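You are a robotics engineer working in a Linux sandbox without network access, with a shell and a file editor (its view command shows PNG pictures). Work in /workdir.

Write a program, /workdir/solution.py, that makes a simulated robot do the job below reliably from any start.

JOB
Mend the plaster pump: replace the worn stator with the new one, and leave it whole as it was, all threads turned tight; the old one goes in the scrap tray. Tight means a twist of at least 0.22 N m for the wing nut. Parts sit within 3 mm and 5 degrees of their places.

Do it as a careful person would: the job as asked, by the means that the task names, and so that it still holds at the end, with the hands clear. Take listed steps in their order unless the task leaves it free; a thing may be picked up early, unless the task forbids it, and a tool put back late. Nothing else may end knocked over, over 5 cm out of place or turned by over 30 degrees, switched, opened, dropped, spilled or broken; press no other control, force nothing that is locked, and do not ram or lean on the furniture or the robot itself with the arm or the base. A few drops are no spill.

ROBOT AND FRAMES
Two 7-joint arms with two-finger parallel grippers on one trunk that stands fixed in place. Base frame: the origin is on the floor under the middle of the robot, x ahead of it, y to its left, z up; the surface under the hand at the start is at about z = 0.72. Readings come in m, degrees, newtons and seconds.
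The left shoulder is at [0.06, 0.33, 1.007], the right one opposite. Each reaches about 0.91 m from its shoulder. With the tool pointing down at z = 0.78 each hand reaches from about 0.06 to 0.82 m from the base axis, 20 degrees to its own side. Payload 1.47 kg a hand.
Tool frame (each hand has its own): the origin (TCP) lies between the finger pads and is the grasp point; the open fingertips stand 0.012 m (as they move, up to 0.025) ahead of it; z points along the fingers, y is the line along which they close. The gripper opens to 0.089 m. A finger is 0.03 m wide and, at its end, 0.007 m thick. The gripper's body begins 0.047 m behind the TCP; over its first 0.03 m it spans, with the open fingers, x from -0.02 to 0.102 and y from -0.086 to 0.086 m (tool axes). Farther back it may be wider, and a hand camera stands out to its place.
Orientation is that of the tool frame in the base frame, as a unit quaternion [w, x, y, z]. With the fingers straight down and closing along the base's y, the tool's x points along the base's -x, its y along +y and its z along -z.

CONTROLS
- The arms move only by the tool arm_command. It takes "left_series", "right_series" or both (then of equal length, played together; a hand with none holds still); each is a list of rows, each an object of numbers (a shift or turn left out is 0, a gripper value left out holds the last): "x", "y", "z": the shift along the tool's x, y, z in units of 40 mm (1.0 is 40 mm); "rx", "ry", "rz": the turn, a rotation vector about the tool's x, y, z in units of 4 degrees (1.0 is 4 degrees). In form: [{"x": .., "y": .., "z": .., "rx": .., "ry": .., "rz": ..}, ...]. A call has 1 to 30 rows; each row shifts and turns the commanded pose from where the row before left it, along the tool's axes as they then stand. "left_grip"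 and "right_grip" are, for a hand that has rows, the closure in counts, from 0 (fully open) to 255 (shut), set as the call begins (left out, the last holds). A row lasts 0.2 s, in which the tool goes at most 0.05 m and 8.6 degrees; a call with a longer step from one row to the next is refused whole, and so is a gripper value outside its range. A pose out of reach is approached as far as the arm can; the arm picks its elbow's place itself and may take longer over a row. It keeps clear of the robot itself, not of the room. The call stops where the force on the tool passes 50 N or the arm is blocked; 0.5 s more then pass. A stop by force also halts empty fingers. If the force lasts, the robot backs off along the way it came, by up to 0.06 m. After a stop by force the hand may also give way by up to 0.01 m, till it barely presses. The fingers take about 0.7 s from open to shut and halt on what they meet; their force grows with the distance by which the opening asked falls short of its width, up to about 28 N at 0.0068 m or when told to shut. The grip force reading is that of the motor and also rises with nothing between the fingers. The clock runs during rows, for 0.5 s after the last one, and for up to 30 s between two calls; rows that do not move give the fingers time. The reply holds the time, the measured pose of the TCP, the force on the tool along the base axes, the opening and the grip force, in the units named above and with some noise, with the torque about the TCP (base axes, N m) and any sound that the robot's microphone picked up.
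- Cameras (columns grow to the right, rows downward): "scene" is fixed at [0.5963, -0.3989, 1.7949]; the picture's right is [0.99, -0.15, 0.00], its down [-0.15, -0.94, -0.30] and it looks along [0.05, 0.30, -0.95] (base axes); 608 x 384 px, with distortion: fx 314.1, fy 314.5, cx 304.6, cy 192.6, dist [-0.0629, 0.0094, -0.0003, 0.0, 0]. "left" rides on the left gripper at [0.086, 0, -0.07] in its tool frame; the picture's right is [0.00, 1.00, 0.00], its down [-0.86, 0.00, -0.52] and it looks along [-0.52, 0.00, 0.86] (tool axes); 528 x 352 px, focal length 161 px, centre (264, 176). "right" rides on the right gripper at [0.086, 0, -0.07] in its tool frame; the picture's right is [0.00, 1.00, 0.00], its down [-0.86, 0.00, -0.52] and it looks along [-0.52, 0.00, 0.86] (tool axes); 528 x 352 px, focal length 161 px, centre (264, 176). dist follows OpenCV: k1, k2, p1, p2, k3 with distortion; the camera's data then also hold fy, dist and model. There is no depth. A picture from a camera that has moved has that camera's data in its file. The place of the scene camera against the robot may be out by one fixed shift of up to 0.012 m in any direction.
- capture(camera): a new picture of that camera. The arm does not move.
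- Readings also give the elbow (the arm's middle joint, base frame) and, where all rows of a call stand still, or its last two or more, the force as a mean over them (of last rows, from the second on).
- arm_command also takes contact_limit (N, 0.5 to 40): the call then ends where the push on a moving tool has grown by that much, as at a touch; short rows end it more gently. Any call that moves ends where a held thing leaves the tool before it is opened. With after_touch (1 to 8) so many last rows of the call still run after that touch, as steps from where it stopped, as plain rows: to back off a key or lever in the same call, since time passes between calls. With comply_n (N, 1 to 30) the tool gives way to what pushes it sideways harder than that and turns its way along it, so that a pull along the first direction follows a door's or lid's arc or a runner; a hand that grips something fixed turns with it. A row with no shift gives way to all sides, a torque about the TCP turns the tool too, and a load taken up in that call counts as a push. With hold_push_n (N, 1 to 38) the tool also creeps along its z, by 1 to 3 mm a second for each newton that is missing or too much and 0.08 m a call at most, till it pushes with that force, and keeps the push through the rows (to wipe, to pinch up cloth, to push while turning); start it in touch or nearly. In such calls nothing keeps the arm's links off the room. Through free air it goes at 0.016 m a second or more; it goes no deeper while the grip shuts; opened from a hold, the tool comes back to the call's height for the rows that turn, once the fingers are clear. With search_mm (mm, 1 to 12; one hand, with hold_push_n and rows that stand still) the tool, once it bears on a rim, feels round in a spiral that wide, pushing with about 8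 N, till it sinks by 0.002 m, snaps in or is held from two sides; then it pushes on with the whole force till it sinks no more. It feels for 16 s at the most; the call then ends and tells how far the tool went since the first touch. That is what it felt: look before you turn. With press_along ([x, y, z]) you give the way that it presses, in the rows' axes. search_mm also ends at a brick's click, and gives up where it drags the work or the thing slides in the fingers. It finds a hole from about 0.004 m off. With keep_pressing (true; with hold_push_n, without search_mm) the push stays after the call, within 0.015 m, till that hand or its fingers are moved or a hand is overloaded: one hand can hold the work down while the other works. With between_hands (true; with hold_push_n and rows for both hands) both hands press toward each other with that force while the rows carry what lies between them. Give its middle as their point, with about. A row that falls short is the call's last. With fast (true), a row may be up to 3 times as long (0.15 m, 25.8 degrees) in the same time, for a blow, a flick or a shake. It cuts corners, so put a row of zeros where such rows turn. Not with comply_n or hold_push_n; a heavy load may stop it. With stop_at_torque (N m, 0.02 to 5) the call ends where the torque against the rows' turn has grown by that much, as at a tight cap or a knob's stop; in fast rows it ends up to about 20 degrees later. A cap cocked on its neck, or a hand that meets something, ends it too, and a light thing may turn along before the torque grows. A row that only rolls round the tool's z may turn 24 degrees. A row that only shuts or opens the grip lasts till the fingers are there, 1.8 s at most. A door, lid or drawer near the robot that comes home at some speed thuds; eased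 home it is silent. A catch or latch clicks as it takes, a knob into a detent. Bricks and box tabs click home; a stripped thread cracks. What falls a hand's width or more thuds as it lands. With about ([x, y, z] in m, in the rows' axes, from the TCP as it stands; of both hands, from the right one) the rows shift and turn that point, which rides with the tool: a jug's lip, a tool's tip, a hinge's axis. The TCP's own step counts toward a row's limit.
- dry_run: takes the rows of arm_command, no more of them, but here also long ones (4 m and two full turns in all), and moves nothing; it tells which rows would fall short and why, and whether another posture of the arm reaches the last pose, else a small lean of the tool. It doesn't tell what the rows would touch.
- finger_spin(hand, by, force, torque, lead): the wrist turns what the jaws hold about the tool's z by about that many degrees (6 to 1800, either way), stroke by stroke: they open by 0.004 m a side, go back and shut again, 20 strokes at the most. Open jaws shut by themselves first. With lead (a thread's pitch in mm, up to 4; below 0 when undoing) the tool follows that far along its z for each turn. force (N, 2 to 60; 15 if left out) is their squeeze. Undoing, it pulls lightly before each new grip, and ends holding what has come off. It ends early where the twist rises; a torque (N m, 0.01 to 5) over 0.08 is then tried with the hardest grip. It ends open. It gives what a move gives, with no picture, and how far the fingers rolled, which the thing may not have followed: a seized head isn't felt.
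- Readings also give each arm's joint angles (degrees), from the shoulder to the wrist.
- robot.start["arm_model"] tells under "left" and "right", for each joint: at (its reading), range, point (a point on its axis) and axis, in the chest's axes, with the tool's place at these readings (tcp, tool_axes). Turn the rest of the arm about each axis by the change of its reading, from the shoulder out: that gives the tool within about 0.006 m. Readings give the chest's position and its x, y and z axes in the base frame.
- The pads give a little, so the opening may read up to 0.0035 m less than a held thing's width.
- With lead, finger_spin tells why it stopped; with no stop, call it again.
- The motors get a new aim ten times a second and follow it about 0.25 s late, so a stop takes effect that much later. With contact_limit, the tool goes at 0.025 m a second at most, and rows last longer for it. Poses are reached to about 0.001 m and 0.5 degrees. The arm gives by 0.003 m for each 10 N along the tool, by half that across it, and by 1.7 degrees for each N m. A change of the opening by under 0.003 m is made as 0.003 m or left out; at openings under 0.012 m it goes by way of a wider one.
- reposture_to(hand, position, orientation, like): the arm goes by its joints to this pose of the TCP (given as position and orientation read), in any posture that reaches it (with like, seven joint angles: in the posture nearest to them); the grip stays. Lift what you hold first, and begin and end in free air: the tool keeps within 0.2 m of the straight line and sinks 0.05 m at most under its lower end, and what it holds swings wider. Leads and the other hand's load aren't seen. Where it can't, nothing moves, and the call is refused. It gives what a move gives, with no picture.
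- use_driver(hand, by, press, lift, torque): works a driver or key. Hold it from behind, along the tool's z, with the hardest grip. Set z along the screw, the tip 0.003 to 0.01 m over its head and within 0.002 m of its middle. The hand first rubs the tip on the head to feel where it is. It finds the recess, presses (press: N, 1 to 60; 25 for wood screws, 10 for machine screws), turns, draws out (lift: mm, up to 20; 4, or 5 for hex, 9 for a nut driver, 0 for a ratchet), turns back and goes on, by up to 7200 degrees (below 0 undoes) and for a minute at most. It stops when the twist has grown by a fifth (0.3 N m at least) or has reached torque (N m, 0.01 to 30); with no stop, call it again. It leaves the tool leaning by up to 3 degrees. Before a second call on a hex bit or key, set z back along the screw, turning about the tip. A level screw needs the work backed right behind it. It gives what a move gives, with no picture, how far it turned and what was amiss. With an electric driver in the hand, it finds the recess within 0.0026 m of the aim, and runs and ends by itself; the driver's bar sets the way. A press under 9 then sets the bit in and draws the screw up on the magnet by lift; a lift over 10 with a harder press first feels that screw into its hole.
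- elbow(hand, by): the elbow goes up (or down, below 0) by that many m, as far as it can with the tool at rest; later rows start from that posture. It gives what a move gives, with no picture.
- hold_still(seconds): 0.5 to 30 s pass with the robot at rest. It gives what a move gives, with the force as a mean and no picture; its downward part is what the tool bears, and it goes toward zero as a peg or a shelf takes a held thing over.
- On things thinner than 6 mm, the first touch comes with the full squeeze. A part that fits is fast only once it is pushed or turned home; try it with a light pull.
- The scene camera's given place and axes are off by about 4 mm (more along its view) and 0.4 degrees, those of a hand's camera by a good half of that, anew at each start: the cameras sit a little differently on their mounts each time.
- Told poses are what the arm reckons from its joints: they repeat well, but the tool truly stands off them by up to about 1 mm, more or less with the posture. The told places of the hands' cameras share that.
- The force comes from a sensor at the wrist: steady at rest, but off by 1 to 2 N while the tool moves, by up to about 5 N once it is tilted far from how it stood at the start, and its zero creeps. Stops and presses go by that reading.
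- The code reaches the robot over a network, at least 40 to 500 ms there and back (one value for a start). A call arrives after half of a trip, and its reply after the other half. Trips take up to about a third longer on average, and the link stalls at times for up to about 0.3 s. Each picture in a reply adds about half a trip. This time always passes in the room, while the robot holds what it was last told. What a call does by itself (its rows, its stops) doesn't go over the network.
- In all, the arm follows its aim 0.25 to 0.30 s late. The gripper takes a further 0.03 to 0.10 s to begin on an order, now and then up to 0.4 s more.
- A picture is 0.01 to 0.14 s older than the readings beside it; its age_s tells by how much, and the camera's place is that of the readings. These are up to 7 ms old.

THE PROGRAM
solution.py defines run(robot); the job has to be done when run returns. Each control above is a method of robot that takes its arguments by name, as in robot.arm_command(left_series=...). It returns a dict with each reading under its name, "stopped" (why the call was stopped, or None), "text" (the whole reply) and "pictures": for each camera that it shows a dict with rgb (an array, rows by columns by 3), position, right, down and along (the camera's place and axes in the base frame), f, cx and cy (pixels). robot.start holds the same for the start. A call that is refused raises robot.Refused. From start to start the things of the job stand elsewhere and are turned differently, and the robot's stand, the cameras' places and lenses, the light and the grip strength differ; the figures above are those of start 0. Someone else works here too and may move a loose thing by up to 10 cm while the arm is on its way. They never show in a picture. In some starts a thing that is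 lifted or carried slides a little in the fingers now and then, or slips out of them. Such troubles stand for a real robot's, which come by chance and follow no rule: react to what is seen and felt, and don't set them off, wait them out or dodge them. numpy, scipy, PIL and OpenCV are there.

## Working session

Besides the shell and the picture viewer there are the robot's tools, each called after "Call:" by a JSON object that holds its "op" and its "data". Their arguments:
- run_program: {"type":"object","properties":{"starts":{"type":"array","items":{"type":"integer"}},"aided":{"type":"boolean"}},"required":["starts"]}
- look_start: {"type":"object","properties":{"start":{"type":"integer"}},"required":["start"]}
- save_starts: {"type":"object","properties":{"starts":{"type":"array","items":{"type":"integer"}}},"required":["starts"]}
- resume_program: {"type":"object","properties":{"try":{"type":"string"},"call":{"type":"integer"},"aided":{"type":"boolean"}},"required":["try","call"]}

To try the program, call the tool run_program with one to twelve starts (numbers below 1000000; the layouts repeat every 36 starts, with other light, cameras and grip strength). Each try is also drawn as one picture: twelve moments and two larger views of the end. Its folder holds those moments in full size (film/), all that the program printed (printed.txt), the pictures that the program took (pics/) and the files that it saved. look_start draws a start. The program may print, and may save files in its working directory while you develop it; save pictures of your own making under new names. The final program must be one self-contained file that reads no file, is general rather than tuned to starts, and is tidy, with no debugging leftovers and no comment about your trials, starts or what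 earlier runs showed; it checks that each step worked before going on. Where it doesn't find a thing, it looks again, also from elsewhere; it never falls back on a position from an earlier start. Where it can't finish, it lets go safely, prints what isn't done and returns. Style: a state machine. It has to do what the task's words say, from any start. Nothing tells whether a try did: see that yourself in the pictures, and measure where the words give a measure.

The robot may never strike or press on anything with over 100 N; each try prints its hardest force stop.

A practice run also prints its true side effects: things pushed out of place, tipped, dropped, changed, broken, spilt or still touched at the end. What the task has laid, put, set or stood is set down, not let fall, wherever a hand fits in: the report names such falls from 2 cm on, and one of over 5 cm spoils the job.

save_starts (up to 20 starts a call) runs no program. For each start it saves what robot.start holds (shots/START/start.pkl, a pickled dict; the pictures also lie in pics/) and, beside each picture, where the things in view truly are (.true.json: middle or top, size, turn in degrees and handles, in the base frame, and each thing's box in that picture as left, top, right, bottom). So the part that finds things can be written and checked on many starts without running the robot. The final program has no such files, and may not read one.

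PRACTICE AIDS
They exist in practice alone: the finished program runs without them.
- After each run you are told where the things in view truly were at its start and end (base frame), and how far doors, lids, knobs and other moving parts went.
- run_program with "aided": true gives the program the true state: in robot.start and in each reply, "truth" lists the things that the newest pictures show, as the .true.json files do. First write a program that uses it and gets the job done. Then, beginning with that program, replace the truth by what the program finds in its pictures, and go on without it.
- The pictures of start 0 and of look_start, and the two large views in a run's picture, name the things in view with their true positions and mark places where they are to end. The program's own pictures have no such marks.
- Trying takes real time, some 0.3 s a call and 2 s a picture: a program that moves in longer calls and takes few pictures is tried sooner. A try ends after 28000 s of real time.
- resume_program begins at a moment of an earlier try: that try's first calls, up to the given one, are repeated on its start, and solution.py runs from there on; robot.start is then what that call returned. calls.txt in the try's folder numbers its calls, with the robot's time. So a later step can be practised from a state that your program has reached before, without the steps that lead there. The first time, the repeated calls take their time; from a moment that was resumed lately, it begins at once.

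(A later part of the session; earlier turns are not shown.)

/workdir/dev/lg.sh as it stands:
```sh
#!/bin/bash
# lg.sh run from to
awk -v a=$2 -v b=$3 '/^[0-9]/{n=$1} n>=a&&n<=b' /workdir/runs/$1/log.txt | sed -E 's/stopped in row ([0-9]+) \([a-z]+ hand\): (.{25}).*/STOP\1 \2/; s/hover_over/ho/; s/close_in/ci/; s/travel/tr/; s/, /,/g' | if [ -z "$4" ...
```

```bash
cd /workdir; dev/lg.sh 031_start148 130 160; dev/lg.sh 031_start156 116 150
```

```text
130 t345 scrap_stator/pick/ci r13 [0.6572,-0.1405,0.831] h-15.2 l0 F [0.5,0.5,0.5] T0.01 o0.0748   
131 t346 scrap_stator/pick/take/jaws/pause r2 [0.6575,-0.1406,0.831] h-15.2 l0 F [0.7,0.5,0.4] T0.01 o0.0500   
132 t348 scrap_stator/pick/feel r7 [0.6569,-0.1407,0.8611] h-15.2 l0 F [0.8,0.5,-3.4] T0.00 o0.0500   
      # {'worn ': [([0.658,-0.141,0.826],-45.0,0)]}
133 t349 scrap_stator/pick/pause r2 [0.6569,-0.1407,0.8609] h-15.2 l0 F [0.8,0.6,-3.6] T0.00 o0.0500   
!!! inject worn stator 12 17
134 t356 scrap_stator/tr r17 [0.4944,-0.0086,1.0009] h29.9 l1 F [0.7,0.8,0.5] T0.00 o0.0000  INJECTED DROP 
      # {'worn ': [([0.52,-0.09,0.766],-16.0,67)],'worm ': [([0.492,-0.031,0.724],-24.0,None)]}
!!! scrap_stator: the part slipped out of the fingers
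135 t357 recover/release/jaws/pause r2 [0.4943,-0.0085,1.0009] h29.9 l1 F [0.7,0.8,0.8] T0.00 o0.0241   
136 t358 recover/back_off r1 [0.4943,-0.0085,1.0009] h29.9 l1 F [0.6,0.9,0.7] T0.00 o0.0241   
137 t362 look_for_part/find/scan/tr r19 [0.4936,-0.0086,0.97] h-83.7 l0 F [0.8,1.0,0.4] T0.00 o0.0241   
138 t364 look_for_part/find/scan/jaws/pause r2 [0.4935,-0.0086,0.9699] h-83.7 l0 F [0.7,0.9,0.5] T0.00 o0.0887   
139 look_for_part/find/scan/look PIC
140 t366 look_for_part/find/scan/roll r6 [0.4946,-0.0088,0.97] h36.6 l0 F [0.5,0.6,1.0] T0.00 o0.0887   
141 look_for_part/find/scan/look PIC
142 t368 look_for_part/find/scan/roll r6 [0.4935,-0.0076,0.9697] h156.6 l0 F [0.6,0.6,0.7] T0.00 o0.0887   
143 look_for_part/find/scan/look PIC
144 t384 scrap_stator/pick/ci/tr r22 [0.5076,-0.1624,0.8224] h82.3 l45 F [1.3,0.5,1.1] T0.12 o0.0887   
145 scrap_stator/pick/ci/look PIC
146 t385 scrap_stator/pick/ci/align r1 [0.5091,-0.1629,0.8225] h82.3 l45 F [1.0,0.9,0.7] T0.08 o0.0887   
147 t386 scrap_stator/pick/ci/align r1 [0.5097,-0.1639,0.8234] h82.3 l45 F [0.8,0.7,0.6] T0.07 o0.0887   
148 t387 scrap_stator/pick/ci/jaws/pause r2 [0.5096,-0.1638,0.8235] h81.8 l45 F [1.2,0.6,0.7] T0.11 o0.0734   
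149 t390 scrap_stator/pick/ci r13 [0.5157,-0.1221,0.7807] h81.8 l45 F [1.3,0.9,0.5] T0.12 o0.0734   
150 t392 scrap_stator/pick/take/jaws/pause r2 [0.5161,-0.1222,0.7819] h82.1 l45 F [2.7,0.5,3.2] T0.03 o0.0493   
      # {'worn ': [([0.521,-0.087,0.766],-16.0,67)],'worm ': [([0.495,-0.03,0.724],-23.0,None)]}
151 t394 scrap_stator/pick/feel r7 [0.5148,-0.1223,0.8106] h82.3 l45 F [1.1,0.7,-4.1] T0.09 o0.0493   
      # {'worn ': [([0.52,-0.088,0.795],-16.0,67)],'worm ': [([0.493,-0.03,0.724],-24.0,None)]}
152 t395 scrap_stator/pick/pause r2 [0.515,-0.1222,0.8106] h82.3 l45 F [1.2,0.7,-4.0] T0.10 o0.0493   
153 t400 scrap_stator/tr r22 [0.4934,-0.0314,0.9095] h30.3 l23 F [1.0,0.8,-3.8] T0.01 o0.0490   
      # {'worn ': [([0.493,-0.032,0.87],-78.0,2)]}
154 scrap_stator/look PIC
155 t402 scrap_stator/put_down/tr r6 [0.4935,-0.0316,0.8548] h30.3 l23 F [0.7,0.6,-3.6] T0.01 o0.0490   
      # {'worn ': [([0.493,-0.032,0.816],-78.0,2)]}
156 scrap_stator/put_down/measure_load/look PIC
157 t403 scrap_stator/put_down/align r1 [0.4921,-0.0308,0.8424] h30.2 l21 F [1.1,0.6,-3.2] T0.01 o0.0490   
      # {'worn ': [([0.493,-0.031,0.803],-78.0,0)]}
158 t404 scrap_stator/put_down/align r1 [0.4908,-0.0317,0.8421] h30.2 l21 F [1.1,0.9,-3.9] T0.02 o0.0490   
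      # {'worn ': [([0.491,-0.032,0.803],-78.0,0)]}
159 t408 scrap_stator/put_down/feel r28 [0.4902,-0.0319,0.8131] h30.2 l21 F [0.2,0.7,-1.8] T0.04 o0.0490  STOP17 the force on the tool cha
      # {'worn ': [([0.491,-0.032,0.774],-78.0,0)]}
160 t409 scrap_stator/put_down/let_go/release/jaws/pause r2 [0.4902,-0.0319,0.813] h30.2 l21 F [0.8,0.8,0.5] T0.02 o0.0734   
116 t318 scrap_stator/pick/feel r7 [0.6573,-0.1419,0.8614] h-15.1 l0 F [0.3,-0.1,-4.3] T0.00 o0.0500   
      # {'worn ': [([0.658,-0.141,0.826],-45.0,0)]}
117 t319 scrap_stator/pick/pause r2 [0.6574,-0.1422,0.861] h-15.1 l0 F [0.1,-0.2,-4.3] T0.01 o0.0500   
!!! inject worn stator 14 17
118 t326 scrap_stator/tr r17 [0.5252,-0.0022,0.9476] h29.8 l0 F [0.1,0.1,-0.5] T0.00 o0.0000  INJECTED DROP 
      # {'worn ': [([0.576,0.032,0.769],-31.0,62)],'worm ': [([0.534,0.002,0.724],-53.0,None)]}
!!! scrap_stator: the part slipped out of the fingers
119 t327 recover/release/jaws/pause r2 [0.5252,-0.0022,0.9476] h29.8 l0 F [0.1,0.2,-0.4] T-0.01 o0.0239   
120 t328 recover/back_off r2 [0.5252,-0.0028,0.9703] h29.8 l0 F [-0.1,0.0,-0.5] T0.00 o0.0239   
121 t333 look_for_part/find/scan/tr r19 [0.525,-0.0027,0.9708] h-84.6 l0 F [-0.2,0.2,-0.5] T0.00 o0.0239   
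122 t334 look_for_part/find/scan/jaws/pause r2 [0.525,-0.0027,0.9707] h-84.6 l0 F [-0.1,0.2,-0.4] T0.00 o0.0887   
123 look_for_part/find/scan/look PIC
124 t336 look_for_part/find/scan/roll r6 [0.525,-0.0033,0.97] h35.6 l0 F [0.0,0.3,-0.4] T0.00 o0.0887   
125 look_for_part/find/scan/look PIC
126 t338 look_for_part/find/scan/roll r6 [0.5248,-0.003,0.9707] h155.5 l0 F [0.1,0.1,0.1] T0.01 o0.0887   
127 look_for_part/find/scan/look PIC
128 t356 scrap_stator/pick/ci/tr r22 [0.6018,0.0474,0.8492] h33.0 l0 F [0.2,0.2,1.1] T0.00 o0.0887   
129 scrap_stator/pick/ci/look PIC
130 t356 scrap_stator/pick/ci/align r1 [0.6014,0.0469,0.8456] h33.1 l0 F [0.0,-0.2,-0.4] T0.00 o0.0887   
131 t357 scrap_stator/pick/ci/align r1 [0.6013,0.0469,0.8457] h33.1 l0 F [0.1,-0.2,-0.2] T0.01 o0.0887   
132 t358 scrap_stator/pick/ci/jaws/pause r2 [0.6014,0.0481,0.8459] h33.1 l0 F [0.2,-0.1,-0.2] T0.00 o0.0740   
133 t361 scrap_stator/pick/ci r12 [0.6016,0.0473,0.7862] h33.1 l0 F [0.1,0.1,0.4] T0.01 o0.0740   
134 t363 scrap_stator/pick/take/jaws/pause r2 [0.6015,0.0473,0.7862] h33.1 l0 F [0.3,0.0,0.3] T0.01 o0.0484   
      # {'worn ': [([0.576,0.031,0.769],-31.0,62)]}
135 t365 scrap_stator/pick/feel r7 [0.6016,0.048,0.8165] h33.1 l0 F [-0.4,0.0,-4.3] T0.01 o0.0484   
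      # {'worn ': [([0.576,0.032,0.799],-31.0,62)]}
136 t366 scrap_stator/pick/pause r2 [0.6017,0.0479,0.8162] h33.1 l0 F [-0.4,0.0,-4.1] T0.00 o0.0484   
137 t369 scrap_stator/tr r15 [0.5566,0.0053,0.8544] h-17.9 l25 F [0.3,0.3,-4.6] T0.02 o0.0484   
      # {'worn ': [([0.522,0.017,0.852],-105.0,87)]}
138 scrap_stator/look PIC
139 t371 scrap_stator/put_down/tr r4 [0.5566,0.005,0.8537] h-17.8 l25 F [0.0,0.1,-4.9] T0.00 o0.0484   
      # {'worn ': [([0.522,0.017,0.851],-105.0,87)]}
140 t374 scrap_stator/put_down/tr r11 [0.5563,0.0049,0.7983] h-17.9 l25 F [0.1,0.4,-4.4] T0.01 o0.0484   
      # {'worn ': [([0.522,0.017,0.796],-105.0,87)]}
141 scrap_stator/put_down/measure_load/look PIC
142 t375 scrap_stator/put_down/align r1 [0.5566,0.0049,0.7837] h-17.9 l26 F [0.0,0.5,-4.7] T0.02 o0.0484   
      # {'worn ': [([0.522,0.017,0.782],-106.0,89)]}
143 t376 scrap_stator/put_down/align r1 [0.5565,0.0047,0.7829] h-18.4 l27 F [-0.3,0.3,-4.3] T0.00 o0.0484   
      # {'worn ': [([0.522,0.017,0.781],-107.0,89)]}
144 t380 scrap_stator/put_down/feel r28 [0.557,0.0047,0.7497] h-18.3 l27 F [-0.2,0.5,-3.3] T0.01 o0.0484  STOP20 the force on the tool cha
      # {'worn ': [([0.523,0.017,0.748],-108.0,90)],'worm ': [([0.532,0.003,0.724],-53.0,None)]}
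145 t382 scrap_stator/put_down/let_go/release/jaws/pause r2 [0.5569,0.0047,0.7498] h-18.4 l26 F [0.0,0.6,-0.7] T0.03 o0.0727   
146 t383 scrap_stator/put_down/let_go/back_off r3 [0.5814,-0.004,0.8036] h-18.4 l26 F [0.1,0.4,-0.5] T0.02 o0.0727   
147 scrap_stator/look PIC
148 t389 stand_up/pick/ci/tr r26 [0.5763,-0.1801,0.8181] h-134.2 l0 F [0.3,0.0,0.0] T0.01 o0.0727   
149 stand_up/pick/ci/look PIC
150 t390 stand_up/pick/ci/align r1 [0.5759,-0.1799,0.8179] h-134.2 l0 F [-0.2,0.4,0.1] T0.00 o0.0727   
```

```bash
cd /workdir; cp -r src dev/src_v37; dev/lg.sh 031_start149 46 110 | cut -c1-200
```

```text
46 t122 unscrew_nut/tug/feel r7 [0.6152,-0.1004,0.9136] h122.1 l0 F [0.2,0.1,-0.5] T-0.01 o0.0043   
      # {'wing ': [([0.616,-0.1,0.888],122.0,0),([0.699,-0.182,0.867],-45.0,0)]}
!!! inject wing nut 17 25
47 t132 unscrew_nut/park/put_down/tr r25 [0.5505,-0.2479,0.9566] h0.0 l2 F [0.0,0.1,-0.1] T-0.01 o0.0000  INJECTED DROP 
      # {'wing ': [([0.445,-0.248,0.728],-61.0,120),([0.699,-0.182,0.867],-45.0,0)]}
!!! unscrew_nut: the part slipped out of the fingers
48 t133 recover/release/jaws/pause r2 [0.5505,-0.2479,0.9566] h0.0 l2 F [0.0,0.1,-0.1] T0.00 o0.0242   
49 t134 recover/back_off r1 [0.5517,-0.2482,0.9691] h0.0 l2 F [0.1,0.1,-0.1] T-0.01 o0.0242   
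50 t138 look_for_part/find/scan/tr r19 [0.5504,-0.2487,0.9695] h-110.6 l0 F [-0.2,0.4,-0.2] T-0.01 o0.0242   
51 t140 look_for_part/find/scan/jaws/pause r2 [0.5504,-0.2486,0.9695] h-110.9 l0 F [0.1,0.2,-0.3] T0.00 o0.0889   
52 look_for_part/find/scan/look PIC
53 t142 look_for_part/find/scan/roll r6 [0.5504,-0.2483,0.9694] h9.4 l0 F [-0.1,0.2,-0.3] T0.00 o0.0889   
54 look_for_part/find/scan/look PIC
55 t144 look_for_part/find/scan/roll r6 [0.5508,-0.2483,0.9695] h129.6 l0 F [0.4,0.1,-0.3] T-0.01 o0.0889   
56 look_for_part/find/scan/look PIC
57 t178 stand_up/pick/ci/tr r20 [0.4419,-0.25,0.8034] h29.2 l0 F [0.1,0.8,-0.8] T-0.01 o0.0889   
58 stand_up/pick/ci/look PIC
59 t180 stand_up/pick/ci/align r1 [0.4415,-0.2505,0.8037] h28.5 l0 F [-0.1,0.4,-0.3] T0.00 o0.0889   
60 t180 stand_up/pick/ci/align r1 [0.4408,-0.2514,0.8049] h28.5 l0 F [-0.2,0.5,-0.2] T-0.01 o0.0889   
61 t182 stand_up/pick/ci/jaws/pause r2 [0.4408,-0.2513,0.8048] h28.5 l0 F [0.0,0.5,-0.3] T-0.01 o0.0628   
62 t185 stand_up/pick/ci r13 [0.4402,-0.2514,0.7447] h28.5 l0 F [0.1,0.2,-0.3] T0.00 o0.0628   
63 t186 stand_up/pick/take/jaws/pause r2 [0.4401,-0.2514,0.7447] h28.5 l0 F [0.1,0.2,-0.3] T0.00 o0.0386   
      # {'wing ': [([0.445,-0.249,0.728],-61.0,119),([0.699,-0.182,0.867],-45.0,0)]}
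64 t189 stand_up/pick/feel r7 [0.4405,-0.251,0.7748] h28.5 l0 F [0.0,0.2,-0.4] T0.00 o0.0367   
      # {'wing ': [([0.444,-0.251,0.728],-65.0,108),([0.699,-0.182,0.867],-45.0,0)]}
65 t189 stand_up/pick/pause r2 [0.4405,-0.251,0.7748] h28.5 l0 F [0.1,0.2,-0.5] T0.00 o0.0031  STOP1 the held thing left the t
      # {'wing ': [([0.447,-0.251,0.728],-70.0,90),([0.699,-0.182,0.867],-45.0,0)]}
!!! stand_up: the part slipped in the fingers
66 t191 recover/feel r9 [0.44,-0.2506,0.8148] h28.5 l0 F [0.0,0.3,-0.6] T-0.01 o0.0000   
!!! recover: the part slipped out of the fingers
67 t193 recover/release/jaws/pause r2 [0.4401,-0.2506,0.8147] h28.5 l0 F [0.0,0.3,-0.4] T-0.02 o0.0242   
68 t194 recover/back_off r3 [0.4406,-0.2514,0.8545] h28.5 l0 F [-0.2,0.4,-0.3] T-0.01 o0.0242   
69 t198 look_for_part/find/scan/tr r19 [0.4422,-0.2494,0.9698] h132.0 l0 F [0.3,0.4,-0.1] T0.01 o0.0242   
70 t200 look_for_part/find/scan/jaws/pause r2 [0.4422,-0.2494,0.9698] h132.0 l0 F [0.3,0.3,-0.2] T0.00 o0.0889   
71 look_for_part/find/scan/look PIC
72 t202 look_for_part/find/scan/roll r6 [0.4424,-0.2489,0.9699] h11.6 l1 F [-0.1,0.2,-0.2] T0.00 o0.0889   
73 look_for_part/find/scan/look PIC
74 t204 look_for_part/find/scan/roll r6 [0.4421,-0.2489,0.9695] h-108.2 l1 F [0.1,0.3,0.0] T0.01 o0.0889   
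75 look_for_part/find/scan/look PIC
76 t240 stand_up/pick/ci/tr r24 [0.4416,-0.2535,0.805] h20.7 l0 F [-0.1,0.4,0.1] T0.00 o0.0889   
77 stand_up/pick/ci/look PIC
78 t241 stand_up/pick/ci/align r1 [0.4417,-0.2533,0.8047] h20.6 l0 F [0.1,0.5,-0.1] T0.00 o0.0889   
79 t242 stand_up/pick/ci/align r1 [0.4417,-0.2533,0.8047] h21.1 l0 F [0.1,0.5,0.0] T0.00 o0.0889   
80 t243 stand_up/pick/ci/jaws/pause r2 [0.4416,-0.2532,0.8047] h21.1 l0 F [0.0,0.4,0.0] T0.00 o0.0628   
81 t246 stand_up/pick/ci r13 [0.4419,-0.2527,0.745] h21.1 l0 F [0.0,0.5,-0.2] T0.01 o0.0628   
82 t248 stand_up/pick/take/jaws/pause r2 [0.4419,-0.2528,0.7449] h21.1 l0 F [0.0,0.5,-0.1] T0.00 o0.0382   
      # {'wing ': [([0.447,-0.251,0.728],-69.0,90),([0.699,-0.182,0.867],-45.0,0)]}
83 t250 stand_up/pick/feel r7 [0.4414,-0.253,0.7743] h21.1 l0 F [-0.2,0.6,-0.2] T-0.01 o0.0382   
      # {'wing ': [([0.446,-0.251,0.758],-69.0,90),([0.699,-0.182,0.867],-45.0,0)]}
84 t251 stand_up/pick/pause r2 [0.4415,-0.2529,0.7742] h21.1 l0 F [-0.1,0.6,-0.3] T-0.01 o0.0382   
85 t257 stand_up/park/put_down/tr r20 [0.5326,-0.2306,0.792] h105.4 l10 F [0.0,0.2,-0.7] T0.01 o0.0382   
      # {'wing ': [([0.534,-0.229,0.775],12.0,79),([0.699,-0.182,0.867],-45.0,0)]}
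86 t258 stand_up/park/put_down/align r1 [0.5329,-0.2303,0.7777] h105.7 l10 F [-0.2,-0.1,-0.5] T0.01 o0.0382   
      # {'wing ': [([0.534,-0.229,0.761],12.0,79),([0.699,-0.182,0.867],-45.0,0)]}
87 t259 stand_up/park/put_down/align r1 [0.5326,-0.2303,0.7773] h105.1 l10 F [-0.1,0.4,-0.3] T0.01 o0.0382   
      # {'wing ': [([0.534,-0.229,0.76],11.0,79),([0.699,-0.182,0.867],-45.0,0)]}
88 t263 stand_up/park/put_down/feel r28 [0.5336,-0.2299,0.7482] h105.2 l10 F [0.6,1.3,0.8] T-0.01 o0.0160  STOP18 the force on the tool cha
      # {'wing ': [([0.535,-0.228,0.739],-23.0,74),([0.699,-0.182,0.867],-45.0,0)]}
!!! stand_up: the part slipped in the fingers
89 t265 recover/feel r9 [0.5328,-0.2305,0.7886] h105.2 l10 F [-0.3,0.0,-0.3] T0.00 o0.0160   
      # {'wing ': [([0.534,-0.229,0.779],-23.0,74),([0.699,-0.182,0.867],-45.0,0)]}
90 t269 recover/park/put_down/tr r12 [0.4881,-0.1607,0.8111] h92.5 l18 F [-0.2,0.3,-0.4] T0.00 o0.0160   
      # {'wing ': [([0.492,-0.159,0.801],-22.0,75),([0.699,-0.182,0.867],-45.0,0)]}
91 t270 recover/park/put_down/align r1 [0.4884,-0.1609,0.7961] h92.5 l18 F [-0.1,0.6,-0.7] T-0.01 o0.0160   
      # {'wing ': [([0.492,-0.159,0.787],-22.0,75),([0.699,-0.182,0.867],-45.0,0)]}
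92 t271 recover/park/put_down/align r1 [0.4881,-0.1609,0.7961] h92.5 l18 F [0.0,0.6,-0.6] T-0.01 o0.0160   
93 t272 recover/park/put_down/feel r28 [0.4878,-0.1603,0.7838] h92.7 l18 F [0.1,0.3,-0.3] T0.00 o0.0000  STOP7 the held thing left the t
      # {'wing ': [([0.485,-0.089,0.728],18.0,120),([0.699,-0.182,0.867],-45.0,0)]}
!!! recover: the part slipped out of the fingers
94 t274 recover/release/jaws/pause r2 [0.4879,-0.1604,0.7839] h92.7 l18 F [0.2,0.2,-0.1] T0.00 o0.0242   
95 t275 recover/back_off r3 [0.4774,-0.1541,0.8218] h92.6 l18 F [0.1,0.3,-0.5] T-0.01 o0.0242   
96 t279 look_for_part/find/scan/tr r16 [0.4965,-0.1585,0.97] h141.3 l1 F [0.1,0.2,-0.2] T0.00 o0.0242   
97 t280 look_for_part/find/scan/jaws/pause r2 [0.4965,-0.1586,0.9701] h141.3 l1 F [0.1,0.2,-0.2] T0.00 o0.0889   
98 look_for_part/find/scan/look PIC
99 t282 look_for_part/find/scan/roll r6 [0.4963,-0.1586,0.9698] h21.0 l0 F [-0.3,0.2,-0.3] T0.00 o0.0889   
100 look_for_part/find/scan/look PIC
101 t284 look_for_part/find/scan/roll r6 [0.4964,-0.1587,0.9705] h-98.9 l1 F [0.1,0.1,0.1] T0.00 o0.0889   
102 look_for_part/find/scan/look PIC
103 t318 stand_up/pick/ci/tr r30 [0.473,-0.0656,0.9692] h96.2 l28 F [-0.1,0.4,-0.7] T0.01 o0.0889   
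104 t320 stand_up/pick/ci/tr r7 [0.4722,-0.0586,0.801] h109.9 l31 F [-0.2,0.5,-0.5] T0.01 o0.0889   
105 stand_up/pick/ci/look PIC
106 t321 stand_up/pick/ci/align r1 [0.4734,-0.0608,0.8006] h109.4 l30 F [-0.1,0.0,-0.1] T0.01 o0.0889   
107 t322 stand_up/pick/ci/align r1 [0.4725,-0.0615,0.8011] h109.3 l30 F [-0.1,0.4,0.0] T0.01 o0.0889   
108 t323 stand_up/pick/ci/jaws/pause r2 [0.4724,-0.0616,0.8011] h109.3 l30 F [-0.1,0.5,0.0] T0.01 o0.0628   
109 t326 stand_up/pick/ci r12 [0.4834,-0.0893,0.7491] h109.2 l30 F [-0.1,0.3,-0.2] T0.00 o0.0628   
110 t327 stand_up/pick/take/jaws/pause r2 [0.4832,-0.0893,0.7489] h109.3 l30 F [-0.1,0.4,-0.3] T0.00 o0.0386   
      # {'wing ': [([0.484,-0.09,0.728],18.0,119),([0.699,-0.182,0.867],-45.0,0)]}
```

```bash
cd /workdir; cat src/b_view.py src/c_shape.py
```

```text
# ---------------------------------------------------------------- pictures

HAND_CAMERA = Pose([0.086, 0.0, -0.07], np.array([[0, 1, 0], [-0.857, 0, -0.516], [-0.516, 0, 0.857]]).T)


def fingertip(opening):
    """How far the fingertips stand ahead of the TCP."""
    return float(np.interp(opening, [0.03, 0.05, 0.062, 0.089], [0.0246, 0.0226, 0.0204, 0.012]))


class View:
    """A picture with its camera, its colour classes and its edges."""

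    def __init__(self, picture, opening=None, mount=None):
        self.rgb = np.asarray(picture['rgb'], np.float32)
        self.size = np.array(self.rgb.shape[1::-1])
        self.focal = np.array([picture['f'], picture.get('fy') or picture['f']], float)
        self.centre = np.array([picture['cx'], picture['cy']], float) - 0.5
        self.dist = picture.get('dist')
        self.told = Pose(picture['position'], np.array([picture[k] for k in ('right', 'down', 'along')], float).T)
        self.remount(np.zeros(6) if mount is None else mount)
        self.usable = np.ones(self.rgb.shape[:2], np.uint8)
        if opening is not None:
            self._mask_gripper(opening)
        self._classify()
        self._tensors = {}

    def remount(self, mount):
        """Correct the told camera place by a shift and a turn in the camera's own axes."""
        self.camera = self.told * Pose(mount[:3], from_rotvec(mount[3:]))

    def _pixels(self, local):
        depth = np.maximum(local[..., 2:], 1e-3)
        xy = local[..., :2] / depth
        if self.dist is not None:
            k1, k2, p1, p2, k3 = self.dist[:5]
            x, y = xy[..., 0], xy[..., 1]
            r2 = np.minimum(x * x + y * y, 3.0)
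            radial = 1 + r2 * (k1 + r2 * (k2 + r2 * k3))
            xy = np.stack([x * radial + 2 * p1 * x * y + p2 * (r2 + 2 * x * x),
                           y * radial + 2 * p2 * x * y + p1 * (r2 + 2 * y * y)], -1)
        return xy * self.focal + self.centre

    def project(self, points):
        return self._pixels((np.asarray(points) - self.camera.p) @ self.camera.R)

    def on_plane(self, pixels, z):
        """Where the rays through these pixels meet the level plane at height z."""
        pixels = np.asarray(pixels, float).reshape(-1, 2)
        xy = (pixels - self.centre) / self.focal
        if self.dist is not None:
            xy = cv2.undistortPoints(xy[:, None], np.eye(3), np.asarray(self.dist, float))[:, 0]
        rays = np.c_[xy, np.ones(len(xy))] @ self.camera.R.T
        return self.camera.p + rays * ((z - self.camera.p[2]) / np.minimum(rays[:, 2:], -1e-3))

    def read(self, image, pixels):
        """The image's values at the nearest pixels."""
        index = np.clip(np.rint(pixels), 0, self.size - 1).astype(np.intp)
        return image[index[..., 1], index[..., 0]]

    def sees(self, pixels):
        inside = np.all((pixels >= 2) & (pixels <= self.size - 3), axis=-1)
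        return inside & (self.read(self.usable, pixels) > 0)

    def _mask_gripper(self, opening):
        half, tip = opening / 2, fingertip(opening) + 0.005
        for side in (-1, 1):
            corners = [(x, side * y, z) for x in (-0.02, 0.021)
                       for y, z in ((half - 0.004, tip), (half + 0.012, tip), (half - 0.004, -0.045),
                                    (half + 0.05, -0.025), (half + 0.06, -0.045))]
            outline = self._pixels(HAND_CAMERA.inverse()(corners)).astype(np.int32)
            cv2.fillConvexPoly(self.usable, cv2.convexHull(outline), 0)
        self.usable[int(self.centre[1] + 0.66 * self.focal[1]):] = 0

    def mask(self, prisms, margin=3):
        """A copy of the view that is blind where these prisms stand."""
        hidden = np.zeros_like(self.usable)
        for prism in prisms:
            pixels = np.clip(self.project(prism.corners), -2000, 2000)
            cv2.fillConvexPoly(hidden, cv2.convexHull(np.rint(pixels).astype(np.int32)), 1)
        view = copy.copy(self)
        view.usable = self.usable & (1 - cv2.dilate(hidden, np.ones((2 * margin + 1,) * 2, np.uint8)))
        return view

    def _classify(self):
        """Colour classes, judged against the wood of the bench so that a colour cast drops out."""
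        logs = np.log(cv2.GaussianBlur(self.rgb, (0, 0), 0.7) + 6)
        features = np.dstack([logs[..., 0] - logs[..., 1], logs[..., 1] - logs[..., 2], logs[..., 1]])
        grid = np.stack(np.meshgrid(np.arange(0.3, 1.0, 0.01), np.arange(-0.7, 0.7, 0.01), BENCH), -1)
        pixels = self.project(grid.reshape(-1, 3))
        found = self.read(features, pixels[self.sees(pixels)])
        found = found[(abs(found[:, 0] - 0.21) < 0.19) & (abs(found[:, 1] - 0.38) < 0.2) & (found[:, 2] > 4.3)]
        wood = np.median(found, axis=0) if len(found) > 30 else np.array([0.19, 0.34, 5.1])
        redder, yellower, lighter = np.moveaxis(features - wood, -1, 0)
        warmer = redder + yellower
        self.wood = (warmer > -0.17) & (abs(redder) < 0.13) & (yellower < 0.17) & (lighter > -1.6)
        self.grey = warmer < -0.22
        self.slate = (warmer < -0.4) & (lighter < -0.15)
        self.black = (warmer < -0.1) & (lighter < -0.45) | (warmer < 0.25) & (lighter < -0.85) | (lighter < -1.7)
        self.dull = self.grey | self.black
        self.orange = (redder > 0.2) & (yellower > 0.12)
        self.red = (redder > 0.3) & (yellower < 0.1)
        self.drab = ~(self.orange | self.red)
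        self.warm = (abs(redder - 0.02) < 0.17) & (yellower > 0.0) & ((lighter < -0.2) | (yellower > 0.1))
        self.glint = (lighter > 0.15) & (warmer > -0.6)

    def speck(self):
        """Small things: what differs from most of what lies within a few centimetres of it."""
        window = 2 * int(np.clip(0.025 * self.focal[0] / (self.camera.p[2] - BENCH), 3, 40)) + 1
        around = cv2.medianBlur(self.rgb.astype(np.uint8), window)
        change = np.log((cv2.GaussianBlur(self.rgb, (0, 0), 0.5) + 12) / (around + 12.0))
        return np.maximum(abs(change).max(-1), 1.5 * np.ptp(change, axis=-1)) > 0.2

    @property
    def brass(self):
        return self.speck & (self.warm | self.glint)

    def tensor(self, blur):
        """Structure tensor (xx, xy, yy) of the colours' relative change per pixel."""
        if blur not in self._tensors:
            logs = np.log(cv2.GaussianBlur(self.rgb, (0, 0), 0.6) + 12)
            dx, dy = cv2.Sobel(logs, -1, 1, 0) / 8, cv2.Sobel(logs, -1, 0, 1) / 8
            tensor = np.dstack([(dx * dx).sum(-1), (dx * dy).sum(-1), (dy * dy).sum(-1)])
            tensor /= (tensor[..., 0] + tensor[..., 2] + 0.09 ** 2)[..., None]
            self._tensors[blur] = cv2.GaussianBlur(tensor, (0, 0), blur)
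        return self._tensors[blur]


# ---------------------------------------------------------------- shapes

def circle(radius, x=0.0, corners=20):
    angles = np.arange(corners) * 2 * np.pi / corners
    return np.c_[x + radius * np.cos(angles), radius * np.sin(angles)]


def rectangle(length, width):
    return np.array([(1, 1), (-1, 1), (-1, -1), (1, -1)]) * (length / 2, width / 2)


class Prism:
    """A convex outline drawn out from `low` to `high`; `faint` ones hide things but show no edges."""

    def __init__(self, outline, low, high, pose=None, faint=False):
        pose = pose or Pose((0, 0, 0))
        self.outline, self.low, self.high, self.pose, self.faint = outline, low, high, pose, faint
        count = len(outline)
        bottom, top = (pose(np.c_[outline, np.full(count, z)]) for z in (low, high))
        along = np.roll(bottom, -1, 0) - bottom
        up = pose.R[:, 2]
        sides = np.cross(along, up)
        sides /= np.linalg.norm(sides, axis=1, keepdims=True)
        self.corners = np.r_[bottom, top]
        self.top = self.corners[:, 2].max()
        self.normals = np.r_[sides, [up, -up]]
        self.offsets = np.r_[(sides * bottom).sum(1), up @ top[0], -up @ bottom[0]]
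        rounded = count > 8
        self.lines = []     # (from, to, the two faces' normals, shows only as an outline)
        for i in range(count):
            j = (i + 1) % count
            self.lines += [(top[i], top[j], up, sides[i], False), (bottom[i], bottom[j], -up, sides[i], False),
                           (bottom[j], top[j], sides[i], sides[j], rounded)]

    def placed(self, pose):
        return Prism(self.outline, self.low, self.high, pose * self.pose, self.faint)

    @property
    def column(self):
        """All from its top down to the bench, and stout enough not to pass between the points of the hand."""
        plan = self.corners[:, :2]
        plan = np.r_[plan, plan.mean(0) + circle(0.012, corners=8)].astype(np.float32)
        return Prism(cv2.approxPolyDP(cv2.convexHull(plan), 0.0005, True)[:, 0].astype(float), BENCH, self.top)

    @property
    def is_ledge(self):
        """Whether something could come to rest on top of it."""
        return self.pose.lean < 1 and np.ptp(self.outline, axis=0).min() > 0.031

    def covers(self, points):
        """Which of these level places (x, y) lie on its top."""
        return self.distance(np.insert(points, 2, self.top, axis=-1)) < 0.004

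    def blocks(self, points, eye):
        """Which of the lines from these points to the eye run through the prism."""
        start = points @ self.normals.T - self.offsets + 0.0002
        rate = (eye - points) @ self.normals.T
        with np.errstate(divide='ignore', invalid='ignore'):
            cut = -start / rate
        enter = np.where(rate < 0, cut, 0).max(1)
        leave = np.where(rate >= 0, cut, 1).min(1)
        return enter < leave

    def distance(self, points):
        """Roughly how far points lie outside (below 0: inside)."""
        return (points @ self.normals.T - self.offsets).max(-1)

    def sunk(self, points):
        """How deep the deepest of these points lies in it, or under it if nothing fits in there."""
        faces = (self.normals[:, 2] > -0.99) | (-self.offsets > BENCH + 0.01)
        return (self.offsets - points @ self.normals.T)[:, faces].min(1).max()


class Shape:
    """Prisms, and rings (radius, x, z, facing) drawn on their level faces, as sampled edges."""

    def __init__(self, prisms, rings=(), spacing=0.003):
        self.prisms, self.rings = prisms, list(rings)
        lines = [line for prism in prisms if not prism.faint for line in prism.lines]
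        for radius, x, z, facing in rings:
            ring = np.c_[circle(radius, x), np.full(20, z)]
            lines += [(a, b, UP * facing, UP * facing, False) for a, b in zip(ring, np.roll(ring, -1, 0))]
        samples = []
        for a, b, first, second, outline_only in lines:
            length = np.linalg.norm(b - a)
            count = max(1, round(length / spacing))
            samples += [np.r_[a + (b - a) * (k + 0.5) / count, (b - a) / length, first, second, outline_only]
                        for k in range(count)]
        samples = np.array(samples)
        self.points, self.tangents, self.first, self.second = np.split(samples[:, :12], 4, axis=1)
        self.outline_only = samples[:, 12] > 0
        self.corners = np.concatenate([prism.corners for prism in prisms])
        self.middle = (self.corners.max(0) + self.corners.min(0)) / 2
        self.body = np.concatenate([points[::max(1, len(points) // 60)] for points in (self.corners, self.points)])

    def placed(self, pose):
        return [prism.placed(pose) for prism in self.prisms]

    def resting(self, rotation):
        """Its pose, so turned, on the plane z = 0 with its middle over the origin."""
        return Pose(-at_height(rotation @ self.middle, (self.corners @ rotation[2]).min()), rotation)

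    def lowest(self, pose):
        return pose(self.corners)[:, 2].min()

    def edges(self, pose, view, hiders=()):
        """The edge samples that the view should show: their indices, pixels and image normals."""
        eye = pose.inverse()(view.camera.p)
        sight = eye - self.points
        first, second = (sight * self.first).sum(1) > 0, (sight * self.second).sum(1) > 0
        index = np.flatnonzero((first ^ second) | (first & second & ~self.outline_only))
        for prism in self.prisms:
            index = index[~prism.blocks(self.points[index], eye)]
        for prism in hiders:
            index = index[~prism.blocks(pose(self.points[index]), view.camera.p)]
        pixels = view.project(pose(self.points[index]))
        along = view.project(pose(self.points[index] + 0.001 * self.tangents[index])) - pixels
        length = np.linalg.norm(along, axis=1, keepdims=True)
        keep = view.sees(pixels) & (length[:, 0] > 0.35 * np.median(length) if len(index) else False)
        return index[keep], pixels[keep], (along[keep] / length[keep])[:, ::-1] * (1, -1)


WING = np.array([(0.005, 0.003), (0.011, 0.003), (0.0195, 0.012), (0.0195, 0.019), (0.0165, 0.023),
                 (0.012, 0.0215), (0.005, 0.012)])
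NUT = Shape([Prism(circle(0.0084), 0, 0.013)]
            + [Prism(WING, -WING_THICKNESS / 2, WING_THICKNESS / 2, Pose((0, 0, 0), turn('z', yaw) @ turn('x', 90)))
               for yaw in (0, 180)],
            rings=[(0.004, 0, 0.013, 1), (0.004, 0, 0, -1)], spacing=0.0015)
FLANGE = Shape([Prism(rectangle(0.146, PLATE_WIDTH), 0.0045, PLATE_TOP),
                Prism(circle(0.020), PLATE_TOP, PLATE_TOP + 0.003, faint=True),
                Prism(circle(0.015), PLATE_TOP, SPOUT_TOP - 0.016, faint=True),
                Prism(circle(0.016), SPOUT_TOP - 0.016, SPOUT_TOP),
                Prism(circle(0.029), 0, 0.0045, faint=True)],
               rings=[(0.0103, 0, SPOUT_TOP, 1), (0.027, 0, 0, -1)]
               + [(0.0052, x, z, facing) for x in (-ROD_X, ROD_X) for z, facing in ((PLATE_TOP, 1), (0.0045, -1))])
STATOR = Shape([Prism(circle(STATOR_R, corners=24), 0, STATOR_H)],
               rings=[(radius, 0, z, facing) for radius in (0.0218, 0.0118) for z, facing in ((STATOR_H, 1), (0, -1))])
TRAY = Shape([Prism(rectangle(0.004, 0.16) + (x, 0), 0, TRAY_RIM - BENCH) for x in (-TRAY_X, TRAY_X)]
             + [Prism(rectangle(0.15, 0.004) + (0, y), 0, TRAY_RIM - BENCH) for y in (-TRAY_Y, TRAY_Y)]
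             + [Prism(rectangle(0.15, 0.16), 0, TRAY_FLOOR - BENCH, faint=True)])
INLET = np.array([(side * x, side * y) for side in (1, -1)
                  for x, y in ((0.072, 0.013), (0.021, 0.034), (-0.021, 0.034), (-0.072, 0.013))])
FRAME = Shape([Prism(rectangle(0.19, 0.11), 0, 0.008),
               Prism(INLET, 0.008, 0.023, faint=True),
               Prism(circle(0.011), 0.023, 0.115, faint=True)]
              + [Prism(circle(0.004, x, 10), 0.023, ROD_TOP - BENCH, faint=True) for x in (-ROD_X, ROD_X)])
PUMP = Shape(FRAME.prisms + FLANGE.placed(Pose(UP * (FLANGE_SEAT - BENCH)))
             + [Prism(circle(STATOR_R), 0.026, 0.122, faint=True)]
             + [Prism(rectangle(0.041, 0.017), 0, 0.023, Pose((x, 0, NUT_SEAT - BENCH)), faint=True)
                for x in (-ROD_X, ROD_X)],
             rings=[(0.0103, 0, FLANGE_SEAT - BENCH + SPOUT_TOP, 1)])


# ---------------------------------------------------------------- fitting shapes to pictures

LEVEL = (0, 1, 5)               # a pose's freedoms: shifts along and turns about x, y, z
FREE = (0, 1, 2, 3, 4, 5)


def edge_response(view, pixels, normals, blur):
    """From -1 to 1: how well the picture's edges at these pixels run across the normals."""
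    xx, xy, yy = np.moveaxis(view.read(view.tensor(blur), pixels), -1, 0)
    nx, ny = normals[..., 0], normals[..., 1]
    return ((xx - yy) * (nx * nx - ny * ny) + 4 * xy * nx * ny) * view.sees(pixels)


def sweep(shape, poses, views, reach, step, hiders=(), blur=1.5, axes=np.eye(3)):
    """Slide each pose about along the first two axes; returns each one's best (score, pose), best first."""
    line = np.arange(-round(reach / step), round(reach / step) + 1) * step
    shifts = np.array([(x, y, 0.0) for x in line for y in line]) @ axes.T
    results = []
    for pose in poses:
        total, count = np.zeros(len(shifts)), 1
        for view in views:
            index, _, normals = shape.edges(pose, view, hiders)
            thin = slice(None, None, max(1, len(index) // 90))
            points = pose(shape.points[index[thin]])
            total += edge_response(view, view.project(points + shifts[:, None]), normals[thin], blur).sum(1)
            count += len(points)
        best = int(np.argmax(total))
        results.append((total[best] / max(count, 40), pose.shifted(shifts[best])))
    return sorted(results, key=lambda result: -result[0])


def find_edges(view, pixels, normals, reach):
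    """Offsets along the normals to the nearest strong edges, and their contrasts."""
    steps = np.arange(-reach - 1, reach + 1.01, 0.25)
    tangents = normals[:, ::-1] * (1, -1)
    profile = 0
    for aside in (-0.7, 0.0, 0.7):
        spots = (pixels + aside * tangents)[:, None] + steps[:, None] * normals[:, None]
        profile = profile + cv2.remap(view.rgb, spots.astype(np.float32), None, cv2.INTER_LINEAR) / 3
    slope = np.linalg.norm(ndimage.gaussian_filter1d(profile, 2.0, axis=1, order=1), axis=-1) * 4
    slope /= profile.mean((1, 2))[:, None] + 15
    inner = slope[:, 1:-1]
    peak = (inner >= slope[:, :-2]) & (inner > slope[:, 2:]) & (abs(steps[1:-1]) <= reach)
    merit = np.where(peak, np.minimum(inner, 0.5) * np.exp(-0.5 * (steps[1:-1] / reach) ** 2), 0)
    rows, best = np.arange(len(pixels)), merit.argmax(1) + 1
    before, at, after = (slope[rows, best + k] for k in (-1, 0, 1))
    fine = np.clip(0.5 * (before - after) / np.minimum(before - 2 * at + after, -1e-9), -1, 1)
    return steps[best] + 0.25 * fine, np.where(merit.max(1) > 0, at, 0)


def nudged(pose, change, axes):
    return Pose(pose.p + axes @ change[:3], from_rotvec(axes @ change[3:]) @ pose.R)


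def refine(shape, pose, views, freedoms=LEVEL, hiders=(), mount=None, reaches=(3, 2.5, 2, 1.5), axes=np.eye(3)):
    """Pull the shape's edges onto the pictures' edges; returns the pose and the share that lie on one.

    With `mount` (changed in place) the hand camera's seat on the gripper is fitted along with it."""
    count = len(freedoms) + (0 if mount is None else 6)
    matched = 0.0
    for reach in reaches:
        normal, gradient = np.eye(count) * 1e3, np.zeros(count)
        normal[:len(freedoms), :len(freedoms)] *= np.diag([30 if k < 3 else 0.03 for k in freedoms])
        hits = []
        for view in views:
            index, pixels, normals = shape.edges(pose, view, hiders)
            if len(index) < 5:
                continue
            offsets, contrast = find_edges(view, pixels, normals, reach)
            slack = max(1.0, 0.0009 * view.focal[0] / np.linalg.norm(view.camera.p - pose.p))
            hits.append((contrast > 0.06) & (abs(offsets) < slack))
            weights = np.minimum(contrast / 0.2, 1) ** 2 / (1 + (offsets / (0.35 * reach)) ** 2)
            points = shape.points[index]
            moved = [view.project(nudged(pose, 1e-5 * np.eye(6)[k], axes)(points)) for k in freedoms]
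            if mount is not None:
                for change in 1e-5 * np.eye(6):
                    view.remount(mount + change)
                    moved.append(view.project(pose(points)))
                view.remount(mount)
            jacobian = ((np.array(moved) - pixels) * normals).sum(-1).T / 1e-5
            normal += jacobian.T @ (jacobian * weights[:, None])
            gradient += jacobian.T @ (weights * offsets)
        if not hits:
            return pose, 0.0
        if mount is not None:
            prior = 4.0 / np.array([0.003] * 3 + [0.005] * 3) ** 2
            normal[-6:, -6:] += np.diag(prior)
            gradient[-6:] -= prior * mount
        step = np.linalg.solve(normal, gradient)
        change = np.zeros(6)
        change[list(freedoms)] = step[:len(freedoms)]
        pose = nudged(pose, change, axes)
        if mount is not None:
            mount += step[-6:]
            for view in views:
                view.remount(mount)
        matched = float(np.concatenate(hits).mean())
    return pose, matched
```

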